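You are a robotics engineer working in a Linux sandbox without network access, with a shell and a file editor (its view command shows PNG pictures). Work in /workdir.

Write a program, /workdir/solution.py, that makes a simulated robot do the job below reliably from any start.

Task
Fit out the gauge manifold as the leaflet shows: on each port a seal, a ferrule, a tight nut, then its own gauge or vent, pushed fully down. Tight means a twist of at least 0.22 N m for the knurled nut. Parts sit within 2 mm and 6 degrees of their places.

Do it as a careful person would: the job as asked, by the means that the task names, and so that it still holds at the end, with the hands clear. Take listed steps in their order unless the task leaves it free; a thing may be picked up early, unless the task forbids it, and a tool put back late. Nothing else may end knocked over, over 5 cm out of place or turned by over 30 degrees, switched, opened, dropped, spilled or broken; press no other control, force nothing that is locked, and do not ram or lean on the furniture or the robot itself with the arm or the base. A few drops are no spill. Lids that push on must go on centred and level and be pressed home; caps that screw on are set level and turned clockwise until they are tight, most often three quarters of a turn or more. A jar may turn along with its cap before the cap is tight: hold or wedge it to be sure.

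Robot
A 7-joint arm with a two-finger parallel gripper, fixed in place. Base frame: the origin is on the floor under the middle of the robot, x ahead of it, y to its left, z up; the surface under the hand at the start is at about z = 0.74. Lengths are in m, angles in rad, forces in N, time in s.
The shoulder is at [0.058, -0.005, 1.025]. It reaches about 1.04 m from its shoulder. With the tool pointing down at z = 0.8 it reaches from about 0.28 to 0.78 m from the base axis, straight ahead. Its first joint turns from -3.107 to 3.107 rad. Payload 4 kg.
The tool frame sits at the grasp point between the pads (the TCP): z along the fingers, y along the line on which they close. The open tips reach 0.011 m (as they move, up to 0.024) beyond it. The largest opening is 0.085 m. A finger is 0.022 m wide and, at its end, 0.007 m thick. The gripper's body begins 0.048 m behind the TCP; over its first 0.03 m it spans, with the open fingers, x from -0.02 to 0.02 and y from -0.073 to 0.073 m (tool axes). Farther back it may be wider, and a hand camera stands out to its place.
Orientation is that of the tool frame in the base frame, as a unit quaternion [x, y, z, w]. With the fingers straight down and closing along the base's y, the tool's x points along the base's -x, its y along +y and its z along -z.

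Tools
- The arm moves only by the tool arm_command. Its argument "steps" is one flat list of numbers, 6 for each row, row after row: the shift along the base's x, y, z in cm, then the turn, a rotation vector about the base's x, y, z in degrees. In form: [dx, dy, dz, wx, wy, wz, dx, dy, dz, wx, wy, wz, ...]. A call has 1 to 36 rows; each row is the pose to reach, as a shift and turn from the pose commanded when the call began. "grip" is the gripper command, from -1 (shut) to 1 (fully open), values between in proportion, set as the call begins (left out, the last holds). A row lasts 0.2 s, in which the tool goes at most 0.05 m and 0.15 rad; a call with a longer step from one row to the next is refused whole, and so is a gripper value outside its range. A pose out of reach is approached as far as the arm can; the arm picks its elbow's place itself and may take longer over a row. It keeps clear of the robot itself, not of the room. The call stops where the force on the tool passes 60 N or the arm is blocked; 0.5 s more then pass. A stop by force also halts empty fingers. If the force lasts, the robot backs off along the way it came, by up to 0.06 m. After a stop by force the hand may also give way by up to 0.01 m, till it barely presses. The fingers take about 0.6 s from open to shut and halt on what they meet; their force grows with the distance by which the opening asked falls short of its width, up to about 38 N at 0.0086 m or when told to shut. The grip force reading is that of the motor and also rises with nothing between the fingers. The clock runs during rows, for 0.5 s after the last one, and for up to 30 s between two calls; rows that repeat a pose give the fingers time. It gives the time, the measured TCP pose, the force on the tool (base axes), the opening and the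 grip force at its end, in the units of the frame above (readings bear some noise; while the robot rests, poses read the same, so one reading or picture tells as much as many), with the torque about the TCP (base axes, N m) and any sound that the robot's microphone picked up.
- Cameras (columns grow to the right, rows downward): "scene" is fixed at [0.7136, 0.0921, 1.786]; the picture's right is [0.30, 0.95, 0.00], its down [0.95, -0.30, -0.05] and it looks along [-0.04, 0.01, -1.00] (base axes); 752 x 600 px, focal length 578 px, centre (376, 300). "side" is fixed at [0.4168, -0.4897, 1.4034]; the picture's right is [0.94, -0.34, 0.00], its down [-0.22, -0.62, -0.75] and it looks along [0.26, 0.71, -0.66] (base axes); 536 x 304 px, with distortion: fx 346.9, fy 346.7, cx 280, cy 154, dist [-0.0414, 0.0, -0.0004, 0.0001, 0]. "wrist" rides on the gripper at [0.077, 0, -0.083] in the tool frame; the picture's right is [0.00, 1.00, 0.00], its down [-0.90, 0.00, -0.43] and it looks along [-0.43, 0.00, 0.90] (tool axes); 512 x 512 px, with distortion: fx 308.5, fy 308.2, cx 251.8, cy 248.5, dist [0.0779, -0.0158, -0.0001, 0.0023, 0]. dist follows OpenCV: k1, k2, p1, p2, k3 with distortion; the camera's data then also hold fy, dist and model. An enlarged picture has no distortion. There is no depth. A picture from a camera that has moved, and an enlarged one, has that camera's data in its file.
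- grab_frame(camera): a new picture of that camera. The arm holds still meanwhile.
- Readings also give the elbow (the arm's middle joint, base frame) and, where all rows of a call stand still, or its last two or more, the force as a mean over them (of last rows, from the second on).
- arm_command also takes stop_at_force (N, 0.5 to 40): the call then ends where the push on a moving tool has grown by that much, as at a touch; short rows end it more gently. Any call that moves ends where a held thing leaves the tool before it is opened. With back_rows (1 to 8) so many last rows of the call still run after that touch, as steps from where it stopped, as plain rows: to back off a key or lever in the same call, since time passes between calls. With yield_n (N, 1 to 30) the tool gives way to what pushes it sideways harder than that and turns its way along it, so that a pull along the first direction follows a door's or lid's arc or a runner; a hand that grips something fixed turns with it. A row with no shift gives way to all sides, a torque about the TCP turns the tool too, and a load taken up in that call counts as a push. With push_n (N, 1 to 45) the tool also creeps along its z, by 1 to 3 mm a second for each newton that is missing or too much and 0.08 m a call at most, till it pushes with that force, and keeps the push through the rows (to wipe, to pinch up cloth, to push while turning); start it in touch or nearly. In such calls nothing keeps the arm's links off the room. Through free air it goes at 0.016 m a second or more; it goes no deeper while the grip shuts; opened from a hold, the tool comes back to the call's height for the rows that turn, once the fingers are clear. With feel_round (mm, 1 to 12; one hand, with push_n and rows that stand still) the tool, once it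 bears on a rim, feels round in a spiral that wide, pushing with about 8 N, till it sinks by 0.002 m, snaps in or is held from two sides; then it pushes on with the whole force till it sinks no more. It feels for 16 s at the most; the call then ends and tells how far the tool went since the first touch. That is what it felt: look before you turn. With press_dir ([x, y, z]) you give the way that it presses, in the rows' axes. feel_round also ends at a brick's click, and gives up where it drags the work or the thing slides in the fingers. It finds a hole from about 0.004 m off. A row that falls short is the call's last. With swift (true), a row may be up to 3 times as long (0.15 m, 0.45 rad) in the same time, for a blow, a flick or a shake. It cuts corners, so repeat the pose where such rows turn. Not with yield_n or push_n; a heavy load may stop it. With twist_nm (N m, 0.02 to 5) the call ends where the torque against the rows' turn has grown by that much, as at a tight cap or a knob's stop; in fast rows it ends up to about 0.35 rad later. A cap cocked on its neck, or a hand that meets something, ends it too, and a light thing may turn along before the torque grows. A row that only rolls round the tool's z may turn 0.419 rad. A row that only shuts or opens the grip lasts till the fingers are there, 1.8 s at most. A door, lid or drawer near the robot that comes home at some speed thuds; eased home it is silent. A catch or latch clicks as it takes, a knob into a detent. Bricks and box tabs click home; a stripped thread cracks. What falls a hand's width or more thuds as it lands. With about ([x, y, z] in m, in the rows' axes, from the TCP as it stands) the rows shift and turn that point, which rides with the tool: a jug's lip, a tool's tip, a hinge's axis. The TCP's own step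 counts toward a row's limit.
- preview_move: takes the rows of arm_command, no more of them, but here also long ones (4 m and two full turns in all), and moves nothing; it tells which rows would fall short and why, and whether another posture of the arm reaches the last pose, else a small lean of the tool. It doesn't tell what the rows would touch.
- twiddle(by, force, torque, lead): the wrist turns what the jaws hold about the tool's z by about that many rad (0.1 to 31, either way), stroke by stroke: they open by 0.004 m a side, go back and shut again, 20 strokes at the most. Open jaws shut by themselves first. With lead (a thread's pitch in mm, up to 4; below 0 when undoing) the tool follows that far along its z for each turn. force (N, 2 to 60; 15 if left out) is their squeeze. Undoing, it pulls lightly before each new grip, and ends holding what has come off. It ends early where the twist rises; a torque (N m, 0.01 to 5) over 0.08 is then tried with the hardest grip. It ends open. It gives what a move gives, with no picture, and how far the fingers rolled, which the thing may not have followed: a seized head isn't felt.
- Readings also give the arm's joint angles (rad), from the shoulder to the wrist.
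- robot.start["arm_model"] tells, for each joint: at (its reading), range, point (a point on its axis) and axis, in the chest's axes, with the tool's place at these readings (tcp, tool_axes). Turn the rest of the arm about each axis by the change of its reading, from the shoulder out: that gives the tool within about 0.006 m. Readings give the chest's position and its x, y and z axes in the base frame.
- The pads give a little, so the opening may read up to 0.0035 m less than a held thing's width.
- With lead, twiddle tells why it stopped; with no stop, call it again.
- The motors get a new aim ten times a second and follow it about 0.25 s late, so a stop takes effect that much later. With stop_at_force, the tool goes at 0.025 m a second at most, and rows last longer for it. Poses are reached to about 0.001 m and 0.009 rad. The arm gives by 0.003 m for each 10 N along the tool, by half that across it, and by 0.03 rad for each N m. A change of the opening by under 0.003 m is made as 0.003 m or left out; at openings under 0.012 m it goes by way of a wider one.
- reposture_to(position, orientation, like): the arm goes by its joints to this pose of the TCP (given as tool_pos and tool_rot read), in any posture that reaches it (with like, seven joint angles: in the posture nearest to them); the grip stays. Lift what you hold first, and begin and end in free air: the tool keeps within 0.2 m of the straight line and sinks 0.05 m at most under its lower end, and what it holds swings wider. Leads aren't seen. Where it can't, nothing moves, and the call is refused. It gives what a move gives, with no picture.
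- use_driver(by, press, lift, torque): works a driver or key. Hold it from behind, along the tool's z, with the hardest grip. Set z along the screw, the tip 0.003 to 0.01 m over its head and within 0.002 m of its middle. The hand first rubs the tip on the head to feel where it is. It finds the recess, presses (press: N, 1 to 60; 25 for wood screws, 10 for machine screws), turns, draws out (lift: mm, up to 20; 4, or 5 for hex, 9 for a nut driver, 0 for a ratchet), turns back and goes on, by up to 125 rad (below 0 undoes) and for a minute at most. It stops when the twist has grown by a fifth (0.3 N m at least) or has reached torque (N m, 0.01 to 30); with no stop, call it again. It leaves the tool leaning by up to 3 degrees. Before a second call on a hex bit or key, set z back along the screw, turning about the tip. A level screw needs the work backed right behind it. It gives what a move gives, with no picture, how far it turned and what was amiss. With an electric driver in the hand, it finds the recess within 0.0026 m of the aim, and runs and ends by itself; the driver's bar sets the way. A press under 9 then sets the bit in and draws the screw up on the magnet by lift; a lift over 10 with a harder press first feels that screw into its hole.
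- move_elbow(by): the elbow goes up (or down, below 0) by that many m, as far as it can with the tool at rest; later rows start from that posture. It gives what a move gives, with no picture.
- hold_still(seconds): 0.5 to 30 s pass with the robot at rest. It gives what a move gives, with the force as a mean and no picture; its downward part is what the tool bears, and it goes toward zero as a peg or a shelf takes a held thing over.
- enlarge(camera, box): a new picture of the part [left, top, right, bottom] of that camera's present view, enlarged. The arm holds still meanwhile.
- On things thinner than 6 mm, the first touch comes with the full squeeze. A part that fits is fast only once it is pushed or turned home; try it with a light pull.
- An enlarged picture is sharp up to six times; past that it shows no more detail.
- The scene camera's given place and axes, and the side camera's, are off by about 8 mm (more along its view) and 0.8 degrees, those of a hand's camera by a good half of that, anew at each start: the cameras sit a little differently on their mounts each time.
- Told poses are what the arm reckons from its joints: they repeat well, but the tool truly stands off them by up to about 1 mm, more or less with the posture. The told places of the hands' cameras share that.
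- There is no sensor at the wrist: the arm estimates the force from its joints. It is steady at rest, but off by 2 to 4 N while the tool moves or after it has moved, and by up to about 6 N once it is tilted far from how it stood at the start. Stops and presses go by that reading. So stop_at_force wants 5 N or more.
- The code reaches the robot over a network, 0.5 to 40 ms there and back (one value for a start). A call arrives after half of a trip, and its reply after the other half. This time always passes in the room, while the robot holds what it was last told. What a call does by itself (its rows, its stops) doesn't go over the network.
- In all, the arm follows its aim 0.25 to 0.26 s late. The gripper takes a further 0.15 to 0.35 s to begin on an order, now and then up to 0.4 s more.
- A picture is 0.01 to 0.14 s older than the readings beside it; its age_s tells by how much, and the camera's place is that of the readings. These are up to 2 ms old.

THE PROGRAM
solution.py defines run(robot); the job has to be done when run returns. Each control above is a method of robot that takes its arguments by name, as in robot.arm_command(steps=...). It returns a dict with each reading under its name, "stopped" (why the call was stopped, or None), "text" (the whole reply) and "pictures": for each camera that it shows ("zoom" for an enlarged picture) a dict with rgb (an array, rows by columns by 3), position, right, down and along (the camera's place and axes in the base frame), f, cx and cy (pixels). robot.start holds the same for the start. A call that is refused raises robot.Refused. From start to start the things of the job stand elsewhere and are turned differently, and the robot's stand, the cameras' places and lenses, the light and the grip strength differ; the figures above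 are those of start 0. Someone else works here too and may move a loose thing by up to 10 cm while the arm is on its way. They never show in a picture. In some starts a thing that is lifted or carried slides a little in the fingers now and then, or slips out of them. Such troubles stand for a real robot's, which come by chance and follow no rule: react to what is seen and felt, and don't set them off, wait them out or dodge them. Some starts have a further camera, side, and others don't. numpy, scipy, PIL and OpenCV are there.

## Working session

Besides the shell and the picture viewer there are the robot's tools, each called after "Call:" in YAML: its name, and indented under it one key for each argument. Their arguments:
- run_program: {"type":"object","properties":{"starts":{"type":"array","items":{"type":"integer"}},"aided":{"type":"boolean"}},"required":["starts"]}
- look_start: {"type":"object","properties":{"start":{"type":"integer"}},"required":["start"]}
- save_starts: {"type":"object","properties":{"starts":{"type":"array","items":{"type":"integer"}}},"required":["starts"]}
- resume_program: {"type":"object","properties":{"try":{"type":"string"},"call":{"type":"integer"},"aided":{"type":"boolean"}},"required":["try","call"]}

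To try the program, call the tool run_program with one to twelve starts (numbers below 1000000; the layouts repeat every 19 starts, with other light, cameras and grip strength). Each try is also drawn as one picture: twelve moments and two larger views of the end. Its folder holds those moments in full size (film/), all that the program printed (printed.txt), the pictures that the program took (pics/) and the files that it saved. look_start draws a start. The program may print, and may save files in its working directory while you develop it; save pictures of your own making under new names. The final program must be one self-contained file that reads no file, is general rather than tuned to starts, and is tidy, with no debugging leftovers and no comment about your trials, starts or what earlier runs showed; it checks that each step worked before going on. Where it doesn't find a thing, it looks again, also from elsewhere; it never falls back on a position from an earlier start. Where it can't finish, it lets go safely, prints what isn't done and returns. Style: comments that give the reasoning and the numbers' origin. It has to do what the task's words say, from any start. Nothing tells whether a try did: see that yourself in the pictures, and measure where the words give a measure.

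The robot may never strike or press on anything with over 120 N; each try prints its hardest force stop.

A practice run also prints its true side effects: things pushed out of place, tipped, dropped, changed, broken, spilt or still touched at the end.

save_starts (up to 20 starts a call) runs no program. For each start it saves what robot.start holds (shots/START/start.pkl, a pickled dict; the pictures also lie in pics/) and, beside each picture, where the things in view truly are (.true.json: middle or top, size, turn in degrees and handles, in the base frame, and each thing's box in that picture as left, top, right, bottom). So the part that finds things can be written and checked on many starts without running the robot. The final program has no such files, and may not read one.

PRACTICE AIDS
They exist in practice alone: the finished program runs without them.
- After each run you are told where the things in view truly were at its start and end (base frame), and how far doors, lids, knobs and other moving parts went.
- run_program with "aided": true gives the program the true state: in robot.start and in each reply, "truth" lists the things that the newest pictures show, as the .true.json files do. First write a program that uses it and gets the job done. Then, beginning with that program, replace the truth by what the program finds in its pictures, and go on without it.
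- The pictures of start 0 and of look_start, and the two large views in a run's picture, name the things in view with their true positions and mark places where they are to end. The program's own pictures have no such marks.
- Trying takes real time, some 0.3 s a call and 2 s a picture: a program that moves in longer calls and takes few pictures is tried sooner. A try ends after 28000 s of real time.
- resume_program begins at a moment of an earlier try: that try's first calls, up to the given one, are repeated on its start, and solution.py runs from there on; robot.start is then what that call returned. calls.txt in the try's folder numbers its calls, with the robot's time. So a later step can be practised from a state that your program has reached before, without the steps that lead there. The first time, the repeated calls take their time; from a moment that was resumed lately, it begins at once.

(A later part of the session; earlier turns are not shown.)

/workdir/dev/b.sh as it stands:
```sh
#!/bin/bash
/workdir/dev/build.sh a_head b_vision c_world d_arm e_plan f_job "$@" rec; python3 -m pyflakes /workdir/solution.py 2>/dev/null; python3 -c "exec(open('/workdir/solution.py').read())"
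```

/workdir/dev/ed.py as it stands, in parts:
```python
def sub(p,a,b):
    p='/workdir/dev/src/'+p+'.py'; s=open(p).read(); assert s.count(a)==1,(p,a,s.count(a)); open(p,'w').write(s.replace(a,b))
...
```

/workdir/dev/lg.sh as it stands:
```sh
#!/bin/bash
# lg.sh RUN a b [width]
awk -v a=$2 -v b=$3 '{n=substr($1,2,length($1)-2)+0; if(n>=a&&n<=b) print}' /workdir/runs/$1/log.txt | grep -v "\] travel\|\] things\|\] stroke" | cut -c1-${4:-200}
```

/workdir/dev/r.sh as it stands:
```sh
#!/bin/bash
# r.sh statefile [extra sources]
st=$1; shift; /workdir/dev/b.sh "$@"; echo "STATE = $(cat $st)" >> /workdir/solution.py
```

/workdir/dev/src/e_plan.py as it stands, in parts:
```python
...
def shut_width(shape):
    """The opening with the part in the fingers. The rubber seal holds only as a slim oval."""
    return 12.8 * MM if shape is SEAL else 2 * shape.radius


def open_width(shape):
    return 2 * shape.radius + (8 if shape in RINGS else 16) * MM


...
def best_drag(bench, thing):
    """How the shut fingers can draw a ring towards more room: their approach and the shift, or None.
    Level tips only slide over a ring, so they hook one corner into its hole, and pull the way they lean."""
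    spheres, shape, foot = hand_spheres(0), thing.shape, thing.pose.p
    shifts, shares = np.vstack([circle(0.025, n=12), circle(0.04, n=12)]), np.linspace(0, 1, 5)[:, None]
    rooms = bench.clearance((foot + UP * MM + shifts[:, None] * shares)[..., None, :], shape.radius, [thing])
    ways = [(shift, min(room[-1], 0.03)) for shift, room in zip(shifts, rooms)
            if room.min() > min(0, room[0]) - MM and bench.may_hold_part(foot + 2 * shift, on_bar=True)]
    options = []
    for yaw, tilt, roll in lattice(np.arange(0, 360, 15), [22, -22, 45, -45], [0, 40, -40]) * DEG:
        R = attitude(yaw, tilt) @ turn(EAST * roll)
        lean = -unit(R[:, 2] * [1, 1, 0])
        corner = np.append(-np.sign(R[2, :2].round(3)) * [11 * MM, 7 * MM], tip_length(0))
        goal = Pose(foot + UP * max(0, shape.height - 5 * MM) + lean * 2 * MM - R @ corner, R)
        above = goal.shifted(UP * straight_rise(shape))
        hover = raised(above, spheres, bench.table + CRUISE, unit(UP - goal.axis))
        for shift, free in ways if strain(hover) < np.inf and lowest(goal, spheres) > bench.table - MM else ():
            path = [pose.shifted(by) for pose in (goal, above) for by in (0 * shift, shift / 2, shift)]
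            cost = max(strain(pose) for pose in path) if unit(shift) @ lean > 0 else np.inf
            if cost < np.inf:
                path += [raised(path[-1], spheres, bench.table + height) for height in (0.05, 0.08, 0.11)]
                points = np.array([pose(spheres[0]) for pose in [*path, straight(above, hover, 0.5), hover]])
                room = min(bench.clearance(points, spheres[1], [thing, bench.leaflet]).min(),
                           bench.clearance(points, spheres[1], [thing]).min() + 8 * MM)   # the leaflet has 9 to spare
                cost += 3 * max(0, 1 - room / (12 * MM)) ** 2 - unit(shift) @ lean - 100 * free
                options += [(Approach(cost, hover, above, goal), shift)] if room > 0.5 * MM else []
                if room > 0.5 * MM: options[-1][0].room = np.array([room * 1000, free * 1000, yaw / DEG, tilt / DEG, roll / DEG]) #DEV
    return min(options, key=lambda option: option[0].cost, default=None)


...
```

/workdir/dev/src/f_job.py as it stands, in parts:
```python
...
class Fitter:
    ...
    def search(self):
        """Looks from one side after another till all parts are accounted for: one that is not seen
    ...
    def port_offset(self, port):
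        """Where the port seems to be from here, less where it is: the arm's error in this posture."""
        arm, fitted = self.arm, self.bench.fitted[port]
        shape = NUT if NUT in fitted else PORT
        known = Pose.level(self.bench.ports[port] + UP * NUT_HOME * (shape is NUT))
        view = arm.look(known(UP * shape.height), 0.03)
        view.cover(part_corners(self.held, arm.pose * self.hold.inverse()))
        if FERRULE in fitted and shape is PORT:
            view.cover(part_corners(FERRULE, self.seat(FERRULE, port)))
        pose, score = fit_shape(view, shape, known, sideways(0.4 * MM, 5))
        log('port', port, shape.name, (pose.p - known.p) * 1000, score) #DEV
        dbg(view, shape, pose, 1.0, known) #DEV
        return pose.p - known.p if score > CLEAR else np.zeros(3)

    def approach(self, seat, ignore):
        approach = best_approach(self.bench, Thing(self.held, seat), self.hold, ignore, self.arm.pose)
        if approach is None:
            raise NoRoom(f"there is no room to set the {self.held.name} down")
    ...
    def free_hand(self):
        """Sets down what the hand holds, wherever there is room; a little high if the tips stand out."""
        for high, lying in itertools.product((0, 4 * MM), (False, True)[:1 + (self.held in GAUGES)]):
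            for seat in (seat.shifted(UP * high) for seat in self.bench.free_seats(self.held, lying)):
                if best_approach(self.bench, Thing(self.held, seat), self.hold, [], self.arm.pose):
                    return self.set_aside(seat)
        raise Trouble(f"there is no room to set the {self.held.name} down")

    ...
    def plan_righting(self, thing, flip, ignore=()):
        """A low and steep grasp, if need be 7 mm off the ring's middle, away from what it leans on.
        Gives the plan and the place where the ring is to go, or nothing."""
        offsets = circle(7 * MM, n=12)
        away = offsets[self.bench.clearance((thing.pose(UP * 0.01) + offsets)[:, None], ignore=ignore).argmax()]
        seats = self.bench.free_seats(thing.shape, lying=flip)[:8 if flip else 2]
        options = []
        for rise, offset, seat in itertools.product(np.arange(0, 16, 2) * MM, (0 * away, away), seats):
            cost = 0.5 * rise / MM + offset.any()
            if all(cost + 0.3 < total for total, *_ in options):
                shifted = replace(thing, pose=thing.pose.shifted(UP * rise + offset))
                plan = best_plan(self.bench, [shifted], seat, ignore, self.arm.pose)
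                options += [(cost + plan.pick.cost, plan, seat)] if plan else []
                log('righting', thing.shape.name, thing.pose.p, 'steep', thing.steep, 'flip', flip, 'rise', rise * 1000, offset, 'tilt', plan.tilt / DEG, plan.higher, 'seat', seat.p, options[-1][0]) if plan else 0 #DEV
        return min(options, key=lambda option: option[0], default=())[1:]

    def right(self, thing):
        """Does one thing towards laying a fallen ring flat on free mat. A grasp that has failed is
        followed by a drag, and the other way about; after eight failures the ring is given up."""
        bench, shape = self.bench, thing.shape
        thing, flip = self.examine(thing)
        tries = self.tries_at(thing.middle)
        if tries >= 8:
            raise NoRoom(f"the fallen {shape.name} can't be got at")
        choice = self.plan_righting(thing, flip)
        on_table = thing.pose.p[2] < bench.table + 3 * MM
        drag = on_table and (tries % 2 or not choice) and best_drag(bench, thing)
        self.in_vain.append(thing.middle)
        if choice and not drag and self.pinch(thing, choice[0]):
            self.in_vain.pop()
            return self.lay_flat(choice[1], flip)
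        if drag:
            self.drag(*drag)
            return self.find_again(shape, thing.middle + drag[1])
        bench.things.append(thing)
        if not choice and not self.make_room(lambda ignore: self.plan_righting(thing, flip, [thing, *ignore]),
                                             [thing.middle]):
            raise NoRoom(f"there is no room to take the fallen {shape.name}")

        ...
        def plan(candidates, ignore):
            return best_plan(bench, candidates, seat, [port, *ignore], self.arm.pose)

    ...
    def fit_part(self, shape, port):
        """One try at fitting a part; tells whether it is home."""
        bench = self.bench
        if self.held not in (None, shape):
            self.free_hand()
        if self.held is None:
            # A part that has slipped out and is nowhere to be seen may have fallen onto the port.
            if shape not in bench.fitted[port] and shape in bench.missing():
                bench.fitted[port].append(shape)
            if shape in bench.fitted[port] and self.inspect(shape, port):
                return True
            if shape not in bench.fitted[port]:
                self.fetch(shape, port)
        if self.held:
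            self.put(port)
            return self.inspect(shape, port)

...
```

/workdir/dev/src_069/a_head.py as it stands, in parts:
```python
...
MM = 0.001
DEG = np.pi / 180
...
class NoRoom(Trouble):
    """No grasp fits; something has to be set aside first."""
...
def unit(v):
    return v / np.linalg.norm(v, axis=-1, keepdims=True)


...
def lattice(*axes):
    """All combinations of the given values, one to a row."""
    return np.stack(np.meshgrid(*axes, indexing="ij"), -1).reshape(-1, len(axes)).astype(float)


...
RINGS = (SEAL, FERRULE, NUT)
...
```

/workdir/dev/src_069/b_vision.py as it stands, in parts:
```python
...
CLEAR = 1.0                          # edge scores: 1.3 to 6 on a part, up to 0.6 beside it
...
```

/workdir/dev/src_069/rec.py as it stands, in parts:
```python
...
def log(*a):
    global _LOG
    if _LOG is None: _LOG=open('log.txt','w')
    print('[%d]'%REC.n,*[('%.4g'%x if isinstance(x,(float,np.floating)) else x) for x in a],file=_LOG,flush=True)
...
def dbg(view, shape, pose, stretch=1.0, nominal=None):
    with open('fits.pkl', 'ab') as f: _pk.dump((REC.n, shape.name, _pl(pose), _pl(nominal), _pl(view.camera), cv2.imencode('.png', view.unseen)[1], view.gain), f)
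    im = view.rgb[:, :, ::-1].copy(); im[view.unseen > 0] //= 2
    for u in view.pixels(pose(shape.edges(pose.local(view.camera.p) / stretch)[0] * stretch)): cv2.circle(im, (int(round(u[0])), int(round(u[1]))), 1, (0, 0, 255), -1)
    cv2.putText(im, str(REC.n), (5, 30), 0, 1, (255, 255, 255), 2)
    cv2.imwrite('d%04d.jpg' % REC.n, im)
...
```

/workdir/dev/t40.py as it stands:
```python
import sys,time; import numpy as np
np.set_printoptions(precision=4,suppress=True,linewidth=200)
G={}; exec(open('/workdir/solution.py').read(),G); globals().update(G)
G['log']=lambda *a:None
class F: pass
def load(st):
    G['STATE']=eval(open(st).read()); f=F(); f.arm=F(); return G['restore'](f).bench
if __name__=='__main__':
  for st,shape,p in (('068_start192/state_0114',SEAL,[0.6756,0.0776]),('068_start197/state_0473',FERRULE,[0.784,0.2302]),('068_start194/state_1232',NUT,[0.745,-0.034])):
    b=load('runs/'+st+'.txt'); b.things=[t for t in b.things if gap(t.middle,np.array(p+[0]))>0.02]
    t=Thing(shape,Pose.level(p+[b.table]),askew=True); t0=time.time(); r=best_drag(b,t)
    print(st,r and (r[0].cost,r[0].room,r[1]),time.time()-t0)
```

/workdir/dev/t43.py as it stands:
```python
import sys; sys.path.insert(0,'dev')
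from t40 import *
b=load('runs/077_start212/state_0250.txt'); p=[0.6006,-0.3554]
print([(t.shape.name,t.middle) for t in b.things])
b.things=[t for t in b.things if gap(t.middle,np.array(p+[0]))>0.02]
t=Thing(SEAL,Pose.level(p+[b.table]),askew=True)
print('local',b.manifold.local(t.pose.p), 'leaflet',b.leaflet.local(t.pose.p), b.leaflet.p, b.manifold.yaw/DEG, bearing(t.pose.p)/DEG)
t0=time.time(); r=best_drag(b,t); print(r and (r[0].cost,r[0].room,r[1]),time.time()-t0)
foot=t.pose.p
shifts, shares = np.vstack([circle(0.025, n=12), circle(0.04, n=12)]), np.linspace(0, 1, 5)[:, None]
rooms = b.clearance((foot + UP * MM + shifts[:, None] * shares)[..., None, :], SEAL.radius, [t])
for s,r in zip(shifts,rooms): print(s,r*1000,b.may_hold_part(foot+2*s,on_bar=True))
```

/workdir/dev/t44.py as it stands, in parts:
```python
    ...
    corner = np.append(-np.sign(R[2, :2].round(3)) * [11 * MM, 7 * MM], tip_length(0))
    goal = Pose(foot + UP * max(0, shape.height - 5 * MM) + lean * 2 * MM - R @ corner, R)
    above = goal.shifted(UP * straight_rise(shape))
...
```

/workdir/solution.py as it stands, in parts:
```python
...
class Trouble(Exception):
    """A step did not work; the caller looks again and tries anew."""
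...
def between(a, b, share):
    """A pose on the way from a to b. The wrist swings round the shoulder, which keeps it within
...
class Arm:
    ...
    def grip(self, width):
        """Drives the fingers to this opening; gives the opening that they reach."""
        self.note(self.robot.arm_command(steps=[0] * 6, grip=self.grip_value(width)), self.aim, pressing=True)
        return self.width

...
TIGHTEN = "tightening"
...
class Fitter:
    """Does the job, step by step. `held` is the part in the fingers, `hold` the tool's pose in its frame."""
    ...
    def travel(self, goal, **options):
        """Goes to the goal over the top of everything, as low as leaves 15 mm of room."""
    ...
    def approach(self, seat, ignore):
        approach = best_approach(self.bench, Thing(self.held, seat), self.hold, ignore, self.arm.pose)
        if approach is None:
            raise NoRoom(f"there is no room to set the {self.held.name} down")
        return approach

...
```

View /workdir/v/a.png

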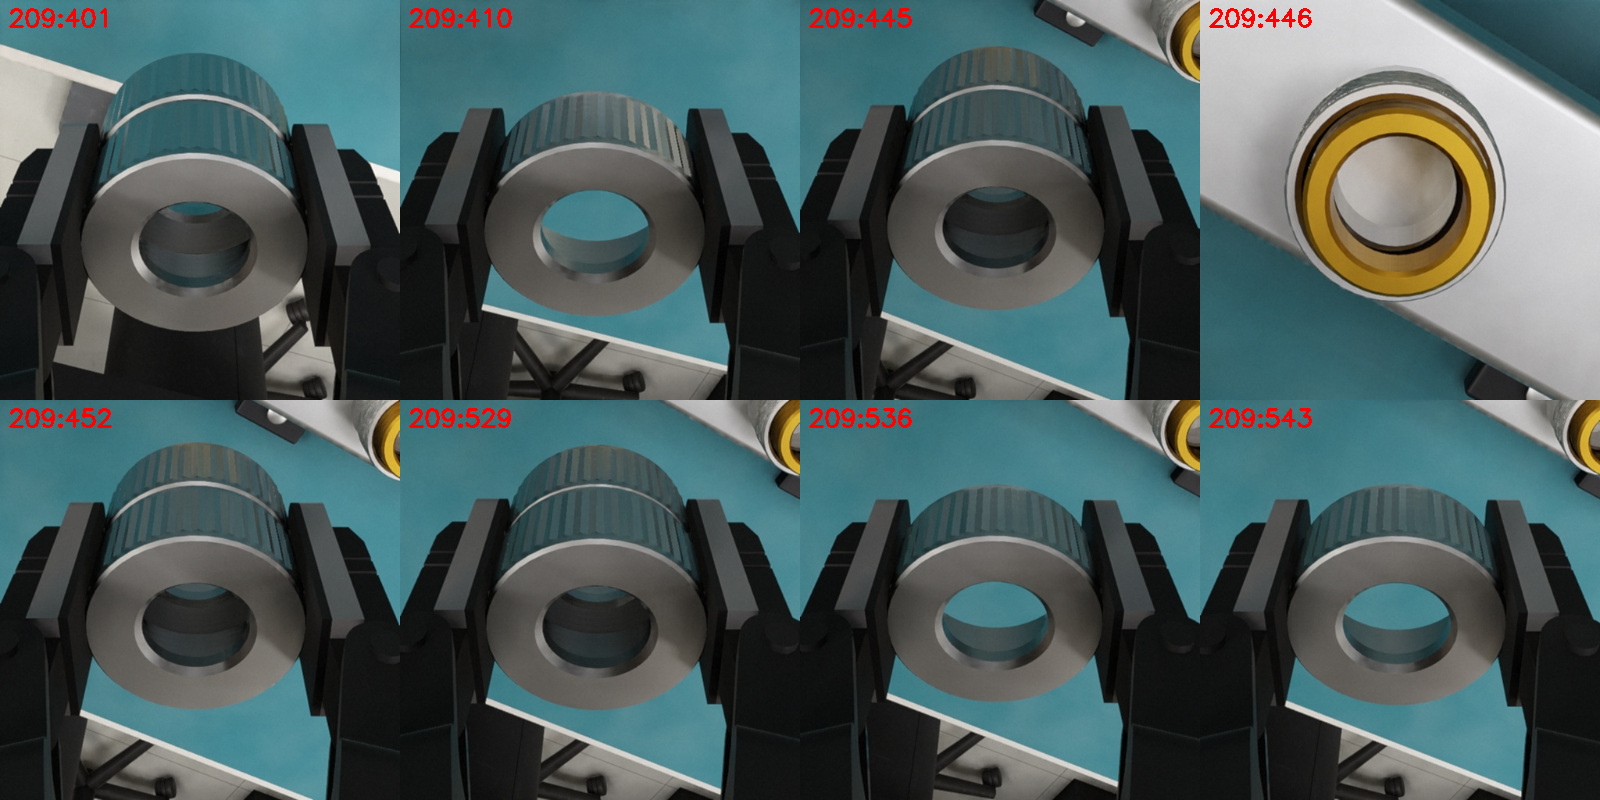

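```bash
cd /workdir && grep -n "^CLEAR" dev/src/*.py; python3 - <<'E'
import glob,re,collections,numpy as np
S=collections.defaultdict(list)
for f in sorted(glob.glob('runs/0[4-7]*_start*/log.txt')):
    step=None
    for l in open(f):
        m=re.search(r'===== (.*) \d',l)
        if m: step=m.group(1)
        m=re.match(r'\[(\d+)\] port (\d) (\w+) \[.*\] ([\d.e-]+)',l)
        if m: S[step].append((float(m.group(4)),f.split('/')[1],m.group(1)))
for k,v in S.items():
    v=[x for x in v if x[1]!='077_start209']
    v.sort(); print(k,len(v),np.percentile([x[0] for x in v],[1,5,50]).round(2),v[:6])
E
```

```text
dev/src/b_vision.py:5:CLEAR = 1.0                          # edge scores: 1.3 to 6 on a part, up to 0.6 beside it
seal 328 [3.75 3.91 4.44] [(3.589, '053_start132', '58'), (3.693, '054_start133', '93'), (3.737, '053_start131', '102'), (3.752, '054_start133', '41'), (3.759, '053_start132', '75'), (3.78, '063_start171', '113')]
ferrule 264 [3.05 3.44 3.94] [(2.722, '053_start131', '155'), (2.921, '077_start213', '225'), (2.987, '077_start213', '244'), (3.09, '053_start131', '121'), (3.183, '053_start131', '138'), (3.215, '051_start118', '153')]
nut 259 [2.9  3.41 4.42] [(1.709, '077_start205', '315'), (2.861, '053_start131', '369'), (2.863, '077_start210', '397'), (2.922, '051_start112', '409'), (2.991, '051_start112', '416'), (3.085, '051_start118', '345')]
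cold cathode gauge 67 [0.   0.   3.25] [(0.0, '051_start116', '403'), (0.0, '051_start120', '494'), (0.0, '053_start126', '447'), (0.0, '057_start145', '109'), (0.0, '057_start146', '286'), (0.0, '057_start151', '136')]
vent fitting 64 [0.   0.42 3.28] [(0.0, '057_start146', '75'), (0.0, '057_start150', '177'), (0.0, '057_start152', '167'), (0.0, '065_start1019', '541'), (2.781, '051_start112', '547'), (2.844, '053_start132', '453')]
thermocouple gauge 61 [0.   0.   3.25] [(0.0, '057_start147', '76'), (0.0, '057_start150', '146'), (0.0, '057_start152', '115'), (0.0, '063_start178', '504'), (2.857, '053_start125', '492'), (2.919, '051_start112', '527')]
thermal gauge 59 [0.   0.   3.44] [(0.0, '053_start126', '467'), (0.0, '057_start145', '139'), (0.0, '057_start146', '146'), (0.0, '057_start150', '346'), (0.0, '057_start151', '207'), (0.0, '057_start152', '63')]
```

```bash
cd /workdir && cp -r dev/src dev/src_077 && python3 - <<'E'
import sys; sys.path.insert(0,'dev')
from ed import *
J='dev/src/f_job.py'; P='dev/src/e_plan.py'
print(open('dev/ed.py').read())
E
```

```text
def sub(p,a,b):
    p='/workdir/dev/src/'+p+'.py'; s=open(p).read(); assert s.count(a)==1,(p,a,s.count(a)); open(p,'w').write(s.replace(a,b))
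def span(p,a,z,b):
    p='/workdir/dev/src/'+p+'.py'; s=open(p).read(); assert s.count(a)==1,(p,a,s.count(a)); i=s.index(a); j=s.index(z,i) if z else len(s); open(p,'w').write(s[:i]+b+s[j:])
```

```bash
cd /workdir && python3 - <<'E'
import sys; sys.path.insert(0,'dev')
from ed import *
sub('f_job','''        dbg(view, shape, pose, 1.0, known) #DEV
        return pose.p - known.p if score > CLEAR else np.zeros(3)
''','''        dbg(view, shape, pose, 1.0, known) #DEV
        if score < CLEAR and self.held in RINGS:   # a gauge in the hand may hide the port, but a ring never does
            fitted.append(self.held)
            raise NoRoom(f"a {self.held.name} seems to have fallen onto the port")
        return pose.p - known.p if score > CLEAR else np.zeros(3)
''')
sub('f_job','''        if self.held not in (None, shape):
            self.free_hand()
''','''        if self.held and (self.held is not shape or shape in bench.fitted[port]):
            self.free_hand()
''')
sub('f_job','itertools.product((0, 4 * MM), (False','itertools.product((0, 4 * MM, 10 * MM), (False')
sub('f_job','options += [(cost + plan.pick.cost, plan, seat)]','options += [(cost + plan.cost, plan, seat)]')
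sub('f_job','''        on_table = thing.pose.p[2] < bench.table + 3 * MM
        drag = on_table and (tries''','''        low = thing.pose.p[2] < bench.table + 8 * MM   # on the mat or a bracket, it has no way to fall
        drag = low and (tries''')
sub('e_plan','''    for yaw, tilt, roll in lattice(np.arange(0, 360, 15), [22, -22, 45, -45], [0, 40, -40]) * DEG:
''','''    attitudes = lattice(np.arange(0, 360, 15), [22, -22, 45, -45], [0, 20, -20, 40, -40]) * DEG
    for (yaw, tilt, roll), off_centre in itertools.product(attitudes, (2 * MM, 5 * MM)):
''')
sub('e_plan','lean * 2 * MM - R @ corner','lean * off_centre - R @ corner')
sub('e_plan','- unit(shift) @ lean - 100 * free','- unit(shift) @ lean + 100 * (off_centre - free)')
E
dev/b.sh && python3 dev/t43.py | sed -n 3p; python3 dev/t40.py; cat dev/src/x22.py dev/src/x23.py; ls runs/077_start207/state* runs/077_start209/state*
```

```text
None 4.187088966369629
068_start192/state_0114 (np.float64(-0.033863720617728424), array([ 2.2902, 17.0685, 30.    , 22.    , 40.    ]), array([ 0.0125, -0.0217,  0.    ])) 4.917323589324951
068_start197/state_0473 (np.float64(-1.7044943981538156), array([  2.7705,  30.    , 315.    ,  45.    ,   0.    ]), array([-0.0346,  0.02  ,  0.    ])) 11.15475583076477
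068_start194/state_1232 (np.float64(-1.1409450289151744), array([  5.8576,  18.6857, 195.    , -45.    , -20.    ]), array([-0.04,  0.  ,  0.  ])) 13.564141988754272
_do = Fitter.do
def _limited_do(f, step, port):
    if REC.n < 25: _do(f, step, port)
Fitter.do = _limited_do
_take = Fitter.take
def _dropping_take(f, shape, seat, ignore=(), near=None):
    rng = f.__dict__.setdefault('rng', np.random.default_rng(int(f.robot.start['pictures']['scene']['rgb'].sum())))
    count = f.__dict__.setdefault('dropped', {})
    _take(f, shape, seat, ignore, near)
    if ignore and count.get(shape, 0) < (2 if shape is SEAL else 1) and rng.random() < 0.6:
        count[shape] = count.get(shape, 0) + 1
        arm = f.arm; share = rng.uniform(0.2, 1)
        f.travel(between(arm.pose, f.approach(seat, ignore).hover, share))
        log('TEST DROP', shape.name, share, arm.pose.p)
        arm.grip(open_width(shape) + 0.01); f.robot.hold_still(seconds=1); arm.grip(max(0, shut_width(shape) - 9 * MM))
        raise Trouble('test drop')
Fitter.take = _dropping_take
_do = Fitter.do
def _limited_do(f, step, port):
    if step is NUT and (FERRULE, port) in f.done and REC.n < 800 or step in (SEAL, FERRULE) and REC.n < 800: _do(f, step, port)
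Fitter.do = _limited_do
Fitter.clear_ports = lambda f: None
runs/077_start207/state_0039.txt
runs/077_start207/state_0056.txt
runs/077_start207/state_0073.txt
runs/077_start207/state_0090.txt
runs/077_start207/state_0107.txt
runs/077_start207/state_0151.txt
runs/077_start207/state_0168.txt
runs/077_start207/state_0185.txt
runs/077_start207/state_0202.txt
runs/077_start207/state_0307.txt
runs/077_start207/state_0443.txt
runs/077_start207/state_0462.txt
runs/077_start207/state_0481.txt
runs/077_start209/state_0034.txt
runs/077_start209/state_0051.txt
runs/077_start209/state_0189.txt
runs/077_start209/state_0206.txt
runs/077_start209/state_0239.txt
runs/077_start209/state_0256.txt
runs/077_start209/state_0273.txt
runs/077_start209/state_0310.txt
runs/077_start209/state_0327.txt
runs/077_start209/state_0443.txt
runs/077_start209/state_0527.txt
runs/077_start209/state_0611.txt
runs/077_start209/state_0695.txt
runs/077_start209/state_0779.txt
```

```bash
cd /workdir && cp dev/src_077/e_plan.py dev/src/e_plan.py && cat > dev/src/x24.py <<'E'
_take = Fitter.take
def _dropping_take(f, shape, seat, ignore=(), near=None):
    _take(f, shape, seat, ignore, near)
    if ignore and not f.__dict__.get('dropped'):
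        f.dropped = True
        arm = f.arm
        f.travel(between(arm.pose, f.approach(seat, ignore).hover, SHARE))
        log('TEST DROP', shape.name, arm.pose.p)
        arm.grip(open_width(shape) + 0.01); f.robot.hold_still(seconds=1); arm.grip(max(0, shut_width(shape) - 9 * MM))
        raise Trouble('test drop')
Fitter.take = _dropping_take
_do = Fitter.do
def _limited_do(f, step, port):
    if REC.n < 10 and step is not TIGHTEN: _do(f, step, port)
Fitter.do = _limited_do
Fitter.clear_ports = lambda f: None
E
dev/r.sh runs/077_start209/state_0327.txt x24; echo "SHARE = 0.9928" >> solution.py; sed -n 325,330p runs/077_start209/calls.txt | cut -c1-150; tail -c 1500 dev/src/rec.py
```

```text
325 473.5 s arm_command
326 475.4 s arm_command
327 475.4 s enlarge
328 477.9 s arm_command
329 477.9 s enlarge
330 480.4 s arm_command
C.n, shape.name, _pl(pose), _pl(nominal), _pl(view.camera), cv2.imencode('.png', view.unseen)[1], view.gain), f)
    im = view.rgb[:, :, ::-1].copy(); im[view.unseen > 0] //= 2
    for u in view.pixels(pose(shape.edges(pose.local(view.camera.p) / stretch)[0] * stretch)): cv2.circle(im, (int(round(u[0])), int(round(u[1]))), 1, (0, 0, 255), -1)
    cv2.putText(im, str(REC.n), (5, 30), 0, 1, (255, 255, 255), 2)
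    cv2.imwrite('d%04d.jpg' % REC.n, im)
def _pl(p): return None if p is None else (p.p.tolist(), p.R.tolist())
def checkpoint(f):
    b = f.bench
    open('state_%04d.txt' % REC.n, 'w').write(repr(dict(mount=f.arm.mount.tolist(), gain=f.arm.gain.tolist(), poses=[_pl(p) for p in (b.manifold, b.rack, b.board, b.leaflet)],
        things=[(t.shape.name, _pl(t.pose), float(t.score)) for t in b.things], fitted=[[s.name for s in x] for x in b.fitted], done=[(getattr(s, 'name', s), p) for s, p in f.done], spots=b.spots.round(4).tolist())))
def restore(f):
    P = lambda p: p and Pose(np.array(p[0]), np.array(p[1])); N = {s.name: s for s in RINGS + GAUGES}
    f.arm.mount = np.array(STATE['mount']); f.arm.gain = np.array(STATE['gain']); m, *rest = map(P, STATE['poses'])
    b = f.bench = Bench(m); b.rack, b.board, b.leaflet = rest
    b.things = [Thing(N[n], P(p), s) for n, p, s in STATE['things']]; b.fitted = [[N[n] for n in x] for x in STATE['fitted']]
    f.done = {(N.get(s, TIGHTEN), p) for s, p in STATE['done']}; b.spots = np.array(STATE.get('spots', b.spots))
    return f
```

Call:
resume_program:
  try: "077_start209"
  call: 327
  aided: true

```text
start 209: the program ran to its end; ended at 553 s after 46 calls; force stops 0; side effects: none; picture: runs/078_start209/film.png
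truly, at the start (base frame, m): rubber seal middle [0.741, -0.128, 0.757], turned -98.0 degrees; brass ferrule middle [0.728, 0.135, 0.745], turned 113.0 degrees; thermal gauge middle [0.585, 0.206, 0.794], turned 79.0 degrees; rubber seal middle [0.749, -0.069, 0.757], turned -98.0 degrees; brass ferrule middle [0.511, 0.061, 0.745], turned -15.0 degrees; thermocouple gauge middle [0.634, 0.291, 0.793], turned 178.0 degrees; rubber seal middle [0.682, -0.12, 0.757], turned -98.0 degrees; brass ferrule middle [0.571, 0.437, 0.745], turned 134.0 degrees; cold cathode gauge middle [0.795, 0.562, 0.795], turned -150.0 degrees; rubber seal middle [0.69, -0.061, 0.757], turned -98.0 degrees; brass ferrule middle [0.554, 0.274, 0.745], turned 85.0 degrees; vent fitting middle [0.812, 0.394, 0.786], turned 4.0 degrees; knurled nut middle [0.581, 0.083, 0.749], turned 25.0 degrees; knurled nut middle [0.777, 0.028, 0.749], turned -146.0 degrees; knurled nut middle [0.786, 0.149, 0.749], turned -101.0 degrees; knurled nut middle [0.575, -0.137, 0.749], turned -13.0 degrees
truly, at the end (base frame, m): rubber seal middle [0.685, 0.12, 0.811], turned -93.0 degrees; brass ferrule middle [0.685, 0.28, 0.818], turned 112.0 degrees; thermal gauge middle [0.486, 0.361, 0.794], turned 79.0 degrees; rubber seal middle [0.685, 0.04, 0.811], turned -92.0 degrees; brass ferrule middle [0.685, 0.12, 0.818], turned -15.0 degrees; thermocouple gauge middle [0.634, 0.291, 0.793], turned 178.0 degrees; rubber seal middle [0.685, 0.28, 0.811], turned 40.0 degrees; brass ferrule middle [0.685, 0.04, 0.818], turned 125.0 degrees; cold cathode gauge middle [0.795, 0.562, 0.795], turned -150.0 degrees; rubber seal middle [0.685, 0.2, 0.811], turned -43.0 degrees; brass ferrule middle [0.685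, 0.2, 0.818], turned 116.0 degrees; vent fitting middle [0.812, 0.394, 0.786], turned 4.0 degrees; knurled nut middle [0.685, 0.04, 0.822], turned 30.0 degrees; knurled nut middle [0.777, 0.028, 0.749], turned -146.0 degrees; knurled nut middle [0.786, 0.149, 0.749], turned -101.0 degrees; knurled nut middle [0.485, 0.16, 0.749], turned -7.0 degrees
Not done on port 1 from the end cap: tightening, vent fitting
Not done on port 2 from the end cap: nut, tightening, cold cathode gauge
Not done on port 3 from the end cap: nut, tightening, thermocouple gauge
Not done on port 4 from the end cap: nut, tightening, thermal gauge
calls 45 wall 77
```

```bash
cd /workdir && dev/lg.sh 078_start209 0 60 150
```

```text
[0] ===== nut 0
[0] plan nut [0.583  0.0831 0.7492] tilt 0 higher 0 room 15.65 21.3 cost 0.08658
[2] plan nut [0.5819 0.0819 0.7492] tilt 0 higher 0 room 16.74 21.3 cost 0.008915
[4] measure nut [0.5812 0.0817 0.7402] [-0.75   -0.2031  0.    ] 2.731 
[4] polarity 2.731 0.9893
[5] descend [ 0.3332  0.2841 -0.1721] [0.9 0.6 0.4] 
[6] grip 0.0408 21.5 [0.6 0.4 0.4]
[8] TEST DROP nut [0.6846 0.0397 0.8952]
[11] TROUBLE test drop
[14] plan nut [0.7777 0.0267 0.7492] tilt 0 higher 0 room 17.39 21.52 cost 0.05937
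[16] plan nut [ 0.5764 -0.1383  0.7492] tilt 0 higher 0 room 57.91 21.52 cost 0.07839
[18] plan nut [ 0.5759 -0.1383  0.7492] tilt 0 higher 0 room 58.39 21.52 cost 0.005677
[20] measure nut [ 0.5794 -0.1349  0.7402] [3.4531 3.3281 0.    ] 0.08322 
[20] TROUBLE the nut does not lie as it seemed to
[23] plan nut [ 0.5402 -0.0866  0.7492] tilt 0 higher 0 room 86.83 21.34 cost 0.03644
[25] plan nut [ 0.5419 -0.0868  0.7492] tilt 0 higher 0 room 86.33 21.34 cost 0.004785
[27] measure nut [ 0.5404 -0.0869  0.7402] [-1.4219 -0.0781  0.    ] 3.082 
[27] polarity 3.082 1.275
[28] descend [-0.0452 -0.3458  0.1279] [0.6 0.3 0.1] 
[29] grip 0.0408 17.3 [ 0.2  0.1 -0.7]
[32] hold nut w 0.0408 [0.72 0.82 0.03] 2.553 | [ 1.4   0.8  -0.49] pitch -0.8594 2.591 tilt -0.3426 TRUE [ 0.9 -0.4 -0.4] tilt 0
[33] port 0 port [1.9625 1.7125 0.    ] 0.6254
[33] TROUBLE a nut seems to have fallen onto the port
[35] hold nut w 0.0408 [-0.59  0.57  0.4 ] 2.571 | [-0.15  0.56  0.01] pitch -0.4688 2.577 tilt -0.3437 TRUE [-0.3 -0.6  0. ] tilt 0
[37] descend [ 0.0855 -0.172   1.6355] [-1.2  0.5  3.3] 
[44] inspect nut [-0.0562 -0.15    0.    ]
[44] polarity 3.839 2.151
```

```bash
cd /workdir && sed -n 200,222p runs/077_start207/calls.txt | tr '\n' ';'; echo; dev/lg.sh 077_start207 200 219 150; dev/r.sh runs/077_start207/state_0202.txt x22; cat >> solution.py <<'E'
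STATE['things'] = [t for t in STATE['things'] if not (t[0] == 'nut' and abs(t[1][0][0] - PICKED[0]) + abs(t[1][0][1] - PICKED[1]) < 0.03)]
E
```

```text
200 319.5 s arm_command;201 320.9 s arm_command;202 320.9 s enlarge;203 325.0 s arm_command;204 325.0 s enlarge;205 327.5 s arm_command;206 327.5 s enlarge;207 330.3 s arm_command;208 332.2 s arm_command;209 334.5 s arm_command;210 336.9 s arm_command;211 338.1 s arm_command;212 339.6 s hold_still;213 340.7 s arm_command;214 342.0 s arm_command;215 343.8 s arm_command;216 343.8 s enlarge;217 345.2 s arm_command;218 345.2 s enlarge;219 347.0 s arm_command;220 347.0 s enlarge;221 348.7 s arm_command;222 348.7 s enlarge;
[202] inspect ferrule [0.025 0.275 0.   ]
[202] ===== nut 0
[202] plan nut [ 0.5032 -0.3194  0.7493] tilt 0 higher 0 room 19.79 21.3 cost 0.1955
[204] plan nut [ 0.5026 -0.3218  0.7493] tilt 0 higher 0 room 21.85 21.3 cost 0.01022
[206] measure nut [ 0.5026 -0.3224  0.7403] [ 0.0469 -0.5781  0.    ] 2.938 
[206] polarity 2.938 1.221
[207] descend [ 0.0638  0.1033 -0.6729] [-0.3  0.9  2.2] 
[208] grip 0.0403 27.3 [0. 1. 2.]
[210] TEST DROP nut 0.988 [ 0.5853 -0.0633  0.8952]
[213] TROUBLE test drop
[218] inspect nut [-1.2188 -2.9437  0.    ]
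[218] polarity 1.574 1.103
[218] plan nut [ 0.5841 -0.0633  0.8263] tilt 0 higher 0 room 25.24 21.34 cost 0.02557
```

```bash
cd /workdir && echo "PICKED = (0.503, -0.321)" > /tmp/p && sed -i "s/^STATE\['things'\]/PICKED = (0.503, -0.321)\n&/" solution.py && tail -2 solution.py | cut -c1-100
```

```text
PICKED = (0.503, -0.321)
STATE['things'] = [t for t in STATE['things'] if not (t[0] == 'nut' and abs(t[1][0][0] - PICKED[0]) 
```

Call:
resume_program:
  try: "077_start207"
  call: 216
  aided: true

```text
start 207: the program ran to its end; ended at 439 s after 45 calls; force stops 0; side effects: none; picture: runs/079_start207/film.png
truly, at the start (base frame, m): rubber seal middle [0.618, -0.231, 0.757], turned -76.0 degrees; brass ferrule middle [0.533, 0.052, 0.745], turned -138.0 degrees; thermal gauge middle [0.483, 0.49, 0.794], turned 121.0 degrees; rubber seal middle [0.603, -0.172, 0.757], turned -76.0 degrees; brass ferrule middle [0.678, 0.031, 0.745], turned -115.0 degrees; thermocouple gauge middle [0.667, 0.264, 0.793], turned 170.0 degrees; rubber seal middle [0.559, -0.245, 0.757], turned -76.0 degrees; brass ferrule middle [0.651, 0.107, 0.745], turned -83.0 degrees; cold cathode gauge middle [0.386, 0.378, 0.795], turned 75.0 degrees; rubber seal middle [0.545, -0.187, 0.757], turned -76.0 degrees; brass ferrule middle [0.444, -0.05, 0.745], turned -47.0 degrees; vent fitting middle [0.442, 0.145, 0.786], turned -105.0 degrees; knurled nut middle [0.407, -0.122, 0.749], turned -1.0 degrees; knurled nut middle [0.675, 0.201, 0.749], turned 51.0 degrees; knurled nut middle [0.76, -0.244, 0.749], turned 58.0 degrees; knurled nut middle [0.502, -0.322, 0.749], turned 78.0 degrees
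truly, at the end (base frame, m): 
Not done on port 1 from the end cap: tightening, vent fitting
Not done on port 2 from the end cap: nut, tightening, cold cathode gauge
Not done on port 3 from the end cap: nut, tightening, thermocouple gauge
Not done on port 4 from the end cap: nut, tightening, thermal gauge
calls 44 wall 108
```

```bash
cd /workdir && dev/lg.sh 079_start207 0 60 170
```

```text
[0] ===== nut 0
[2] inspect nut [-1.05   -3.2438  0.    ]
[2] polarity 1.594 1.08
[2] plan nut [ 0.5843 -0.0636  0.8263] tilt 0 higher 0 room 25.24 21.34 cost 0.02573
[4] plan nut [ 0.5843 -0.0636  0.8263] tilt 0 higher 0 room 25.24 21.34 cost 0.0007758
[6] measure nut [ 0.589  -0.0641  0.8173] [ 4.6719 -0.5156  0.    ] 0.7165 
[6] TROUBLE the nut does not lie as it seemed to
[11] strays nut []
[12] polarity 1.901 1.329
[12] righting nut [ 0.5843 -0.0636  0.8173] steep False flip False rise 0 [0. 0. 0.] tilt 0 0 seat [ 0.4251 -0.2401  0.7403] 1.967
[12] righting nut [ 0.5843 -0.0636  0.8173] steep False flip False rise 0 [0. 0. 0.] tilt 0 0 seat [0.4258 0.2599 0.7403] 1.83
[12] righting nut [ 0.5843 -0.0636  0.8173] steep False flip False rise 0 [0.007 0.    0.   ] tilt 0 0 seat [ 0.4251 -0.2401  0.7403] 2.77
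[12] righting nut [ 0.5843 -0.0636  0.8173] steep False flip False rise 0 [0.007 0.    0.   ] tilt 0 0 seat [0.4258 0.2599 0.7403] 2.741
[12] righting nut [ 0.5843 -0.0636  0.8173] steep False flip False rise 2 [0. 0. 0.] tilt 0 0.01 seat [ 0.4251 -0.2401  0.7403] 2.708
[12] righting nut [ 0.5843 -0.0636  0.8173] steep False flip False rise 2 [0. 0. 0.] tilt 0 0.01 seat [0.4258 0.2599 0.7403] 2.653
[15] descend [ 0.0089 -0.0457 -0.4729] [-0.6  0.4  2.6] 
[16] pinch 0.0409 27.5 [-2.8  1.2  2.6]
[20] descend [0.5    0.1    7.6271] [-1.2  2.4  0.9] stopped in row 18: the force on the tool changed by as much as was asked; the commanded pose now lies on the row's li
[26] plan nut [0.4255 0.2593 0.7493] tilt 0 higher 0 room 23.62 21.34 cost 0.1682
[28] plan nut [0.4274 0.2589 0.7493] tilt 0 higher 0 room 24.39 21.34 cost 0.1229
[30] measure nut [0.4268 0.2588 0.7403] [-0.5781 -0.0469  0.    ] 2.679 
[30] polarity 2.679 1.052
[31] descend [ 0.2525 -0.4299  0.1271] [-1.3  1.6  1.8] 
[32] grip 0.0409 22.7 [-1.3  1.7  1.8]
[35] hold nut w 0.0409 [-0.48  0.76  0.08] 2.352 | [-0.12  0.77 -0.21] pitch -0.4687 2.357 tilt 0.09497 []
[36] port 0 port [ 0.6375 -0.175   0.    ] 4.967
[38] descend [-0.2432 -0.0703  2.9811] [0.6 1.9 2. ] stopped in row 18: the force on the tool changed by as much as was asked; the commanded pose now lies on the row's li
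[38] short -0.01892
[43] inspect nut [0.4875 0.075  0.    ]
[43] polarity 4.278 2.403
```

```bash
cd /workdir && cat dev/final.py && python3 dev/final.py && python3 dev/unused.py solution.py && wc solution.py && awk 'length>120' solution.py | head; grep -n "DEV\|log(\|dbg(\|open(\|truth" solution.py | head; cp solution.py dev/solution_080.py; rm -rf dev/src_080; cp -r dev/src dev/src_080
```

```text
"""Builds the final solution.py: no recorder, no #DEV lines."""
import re,sys
text=''.join(open(f'/workdir/dev/src/{n}.py').read() for n in 'a_head b_vision c_world d_arm e_plan f_job'.split())
out=[]; depth=None
for line in text.split('\n'):
    if line.endswith('#DEV1'): depth=len(line)-len(line.lstrip()); continue
    if line.endswith('#DEV'): continue
    if depth is not None:
        if len(line)-len(line.lstrip())>depth: line=line[4:]
        else: depth=None
    out.append(line)
text='\n'.join(out).rstrip()+'\n'
text=re.sub(r'\n{2,}(# -{20,})',r'\n\n\n\1',text)
assert 'DEV' not in text and 'log(' not in text and 'dbg(' not in text
dest=sys.argv[1] if len(sys.argv)>1 else '/workdir/solution.py'
open(dest,'w').write(text); exec(text,{}); print(dest,text.count('\n'),'lines; longest',max(map(len,text.split('\n'))))
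/workdir/solution.py 2056 lines; longest 120
unused def run
  2056  13696 106925 solution.py
```

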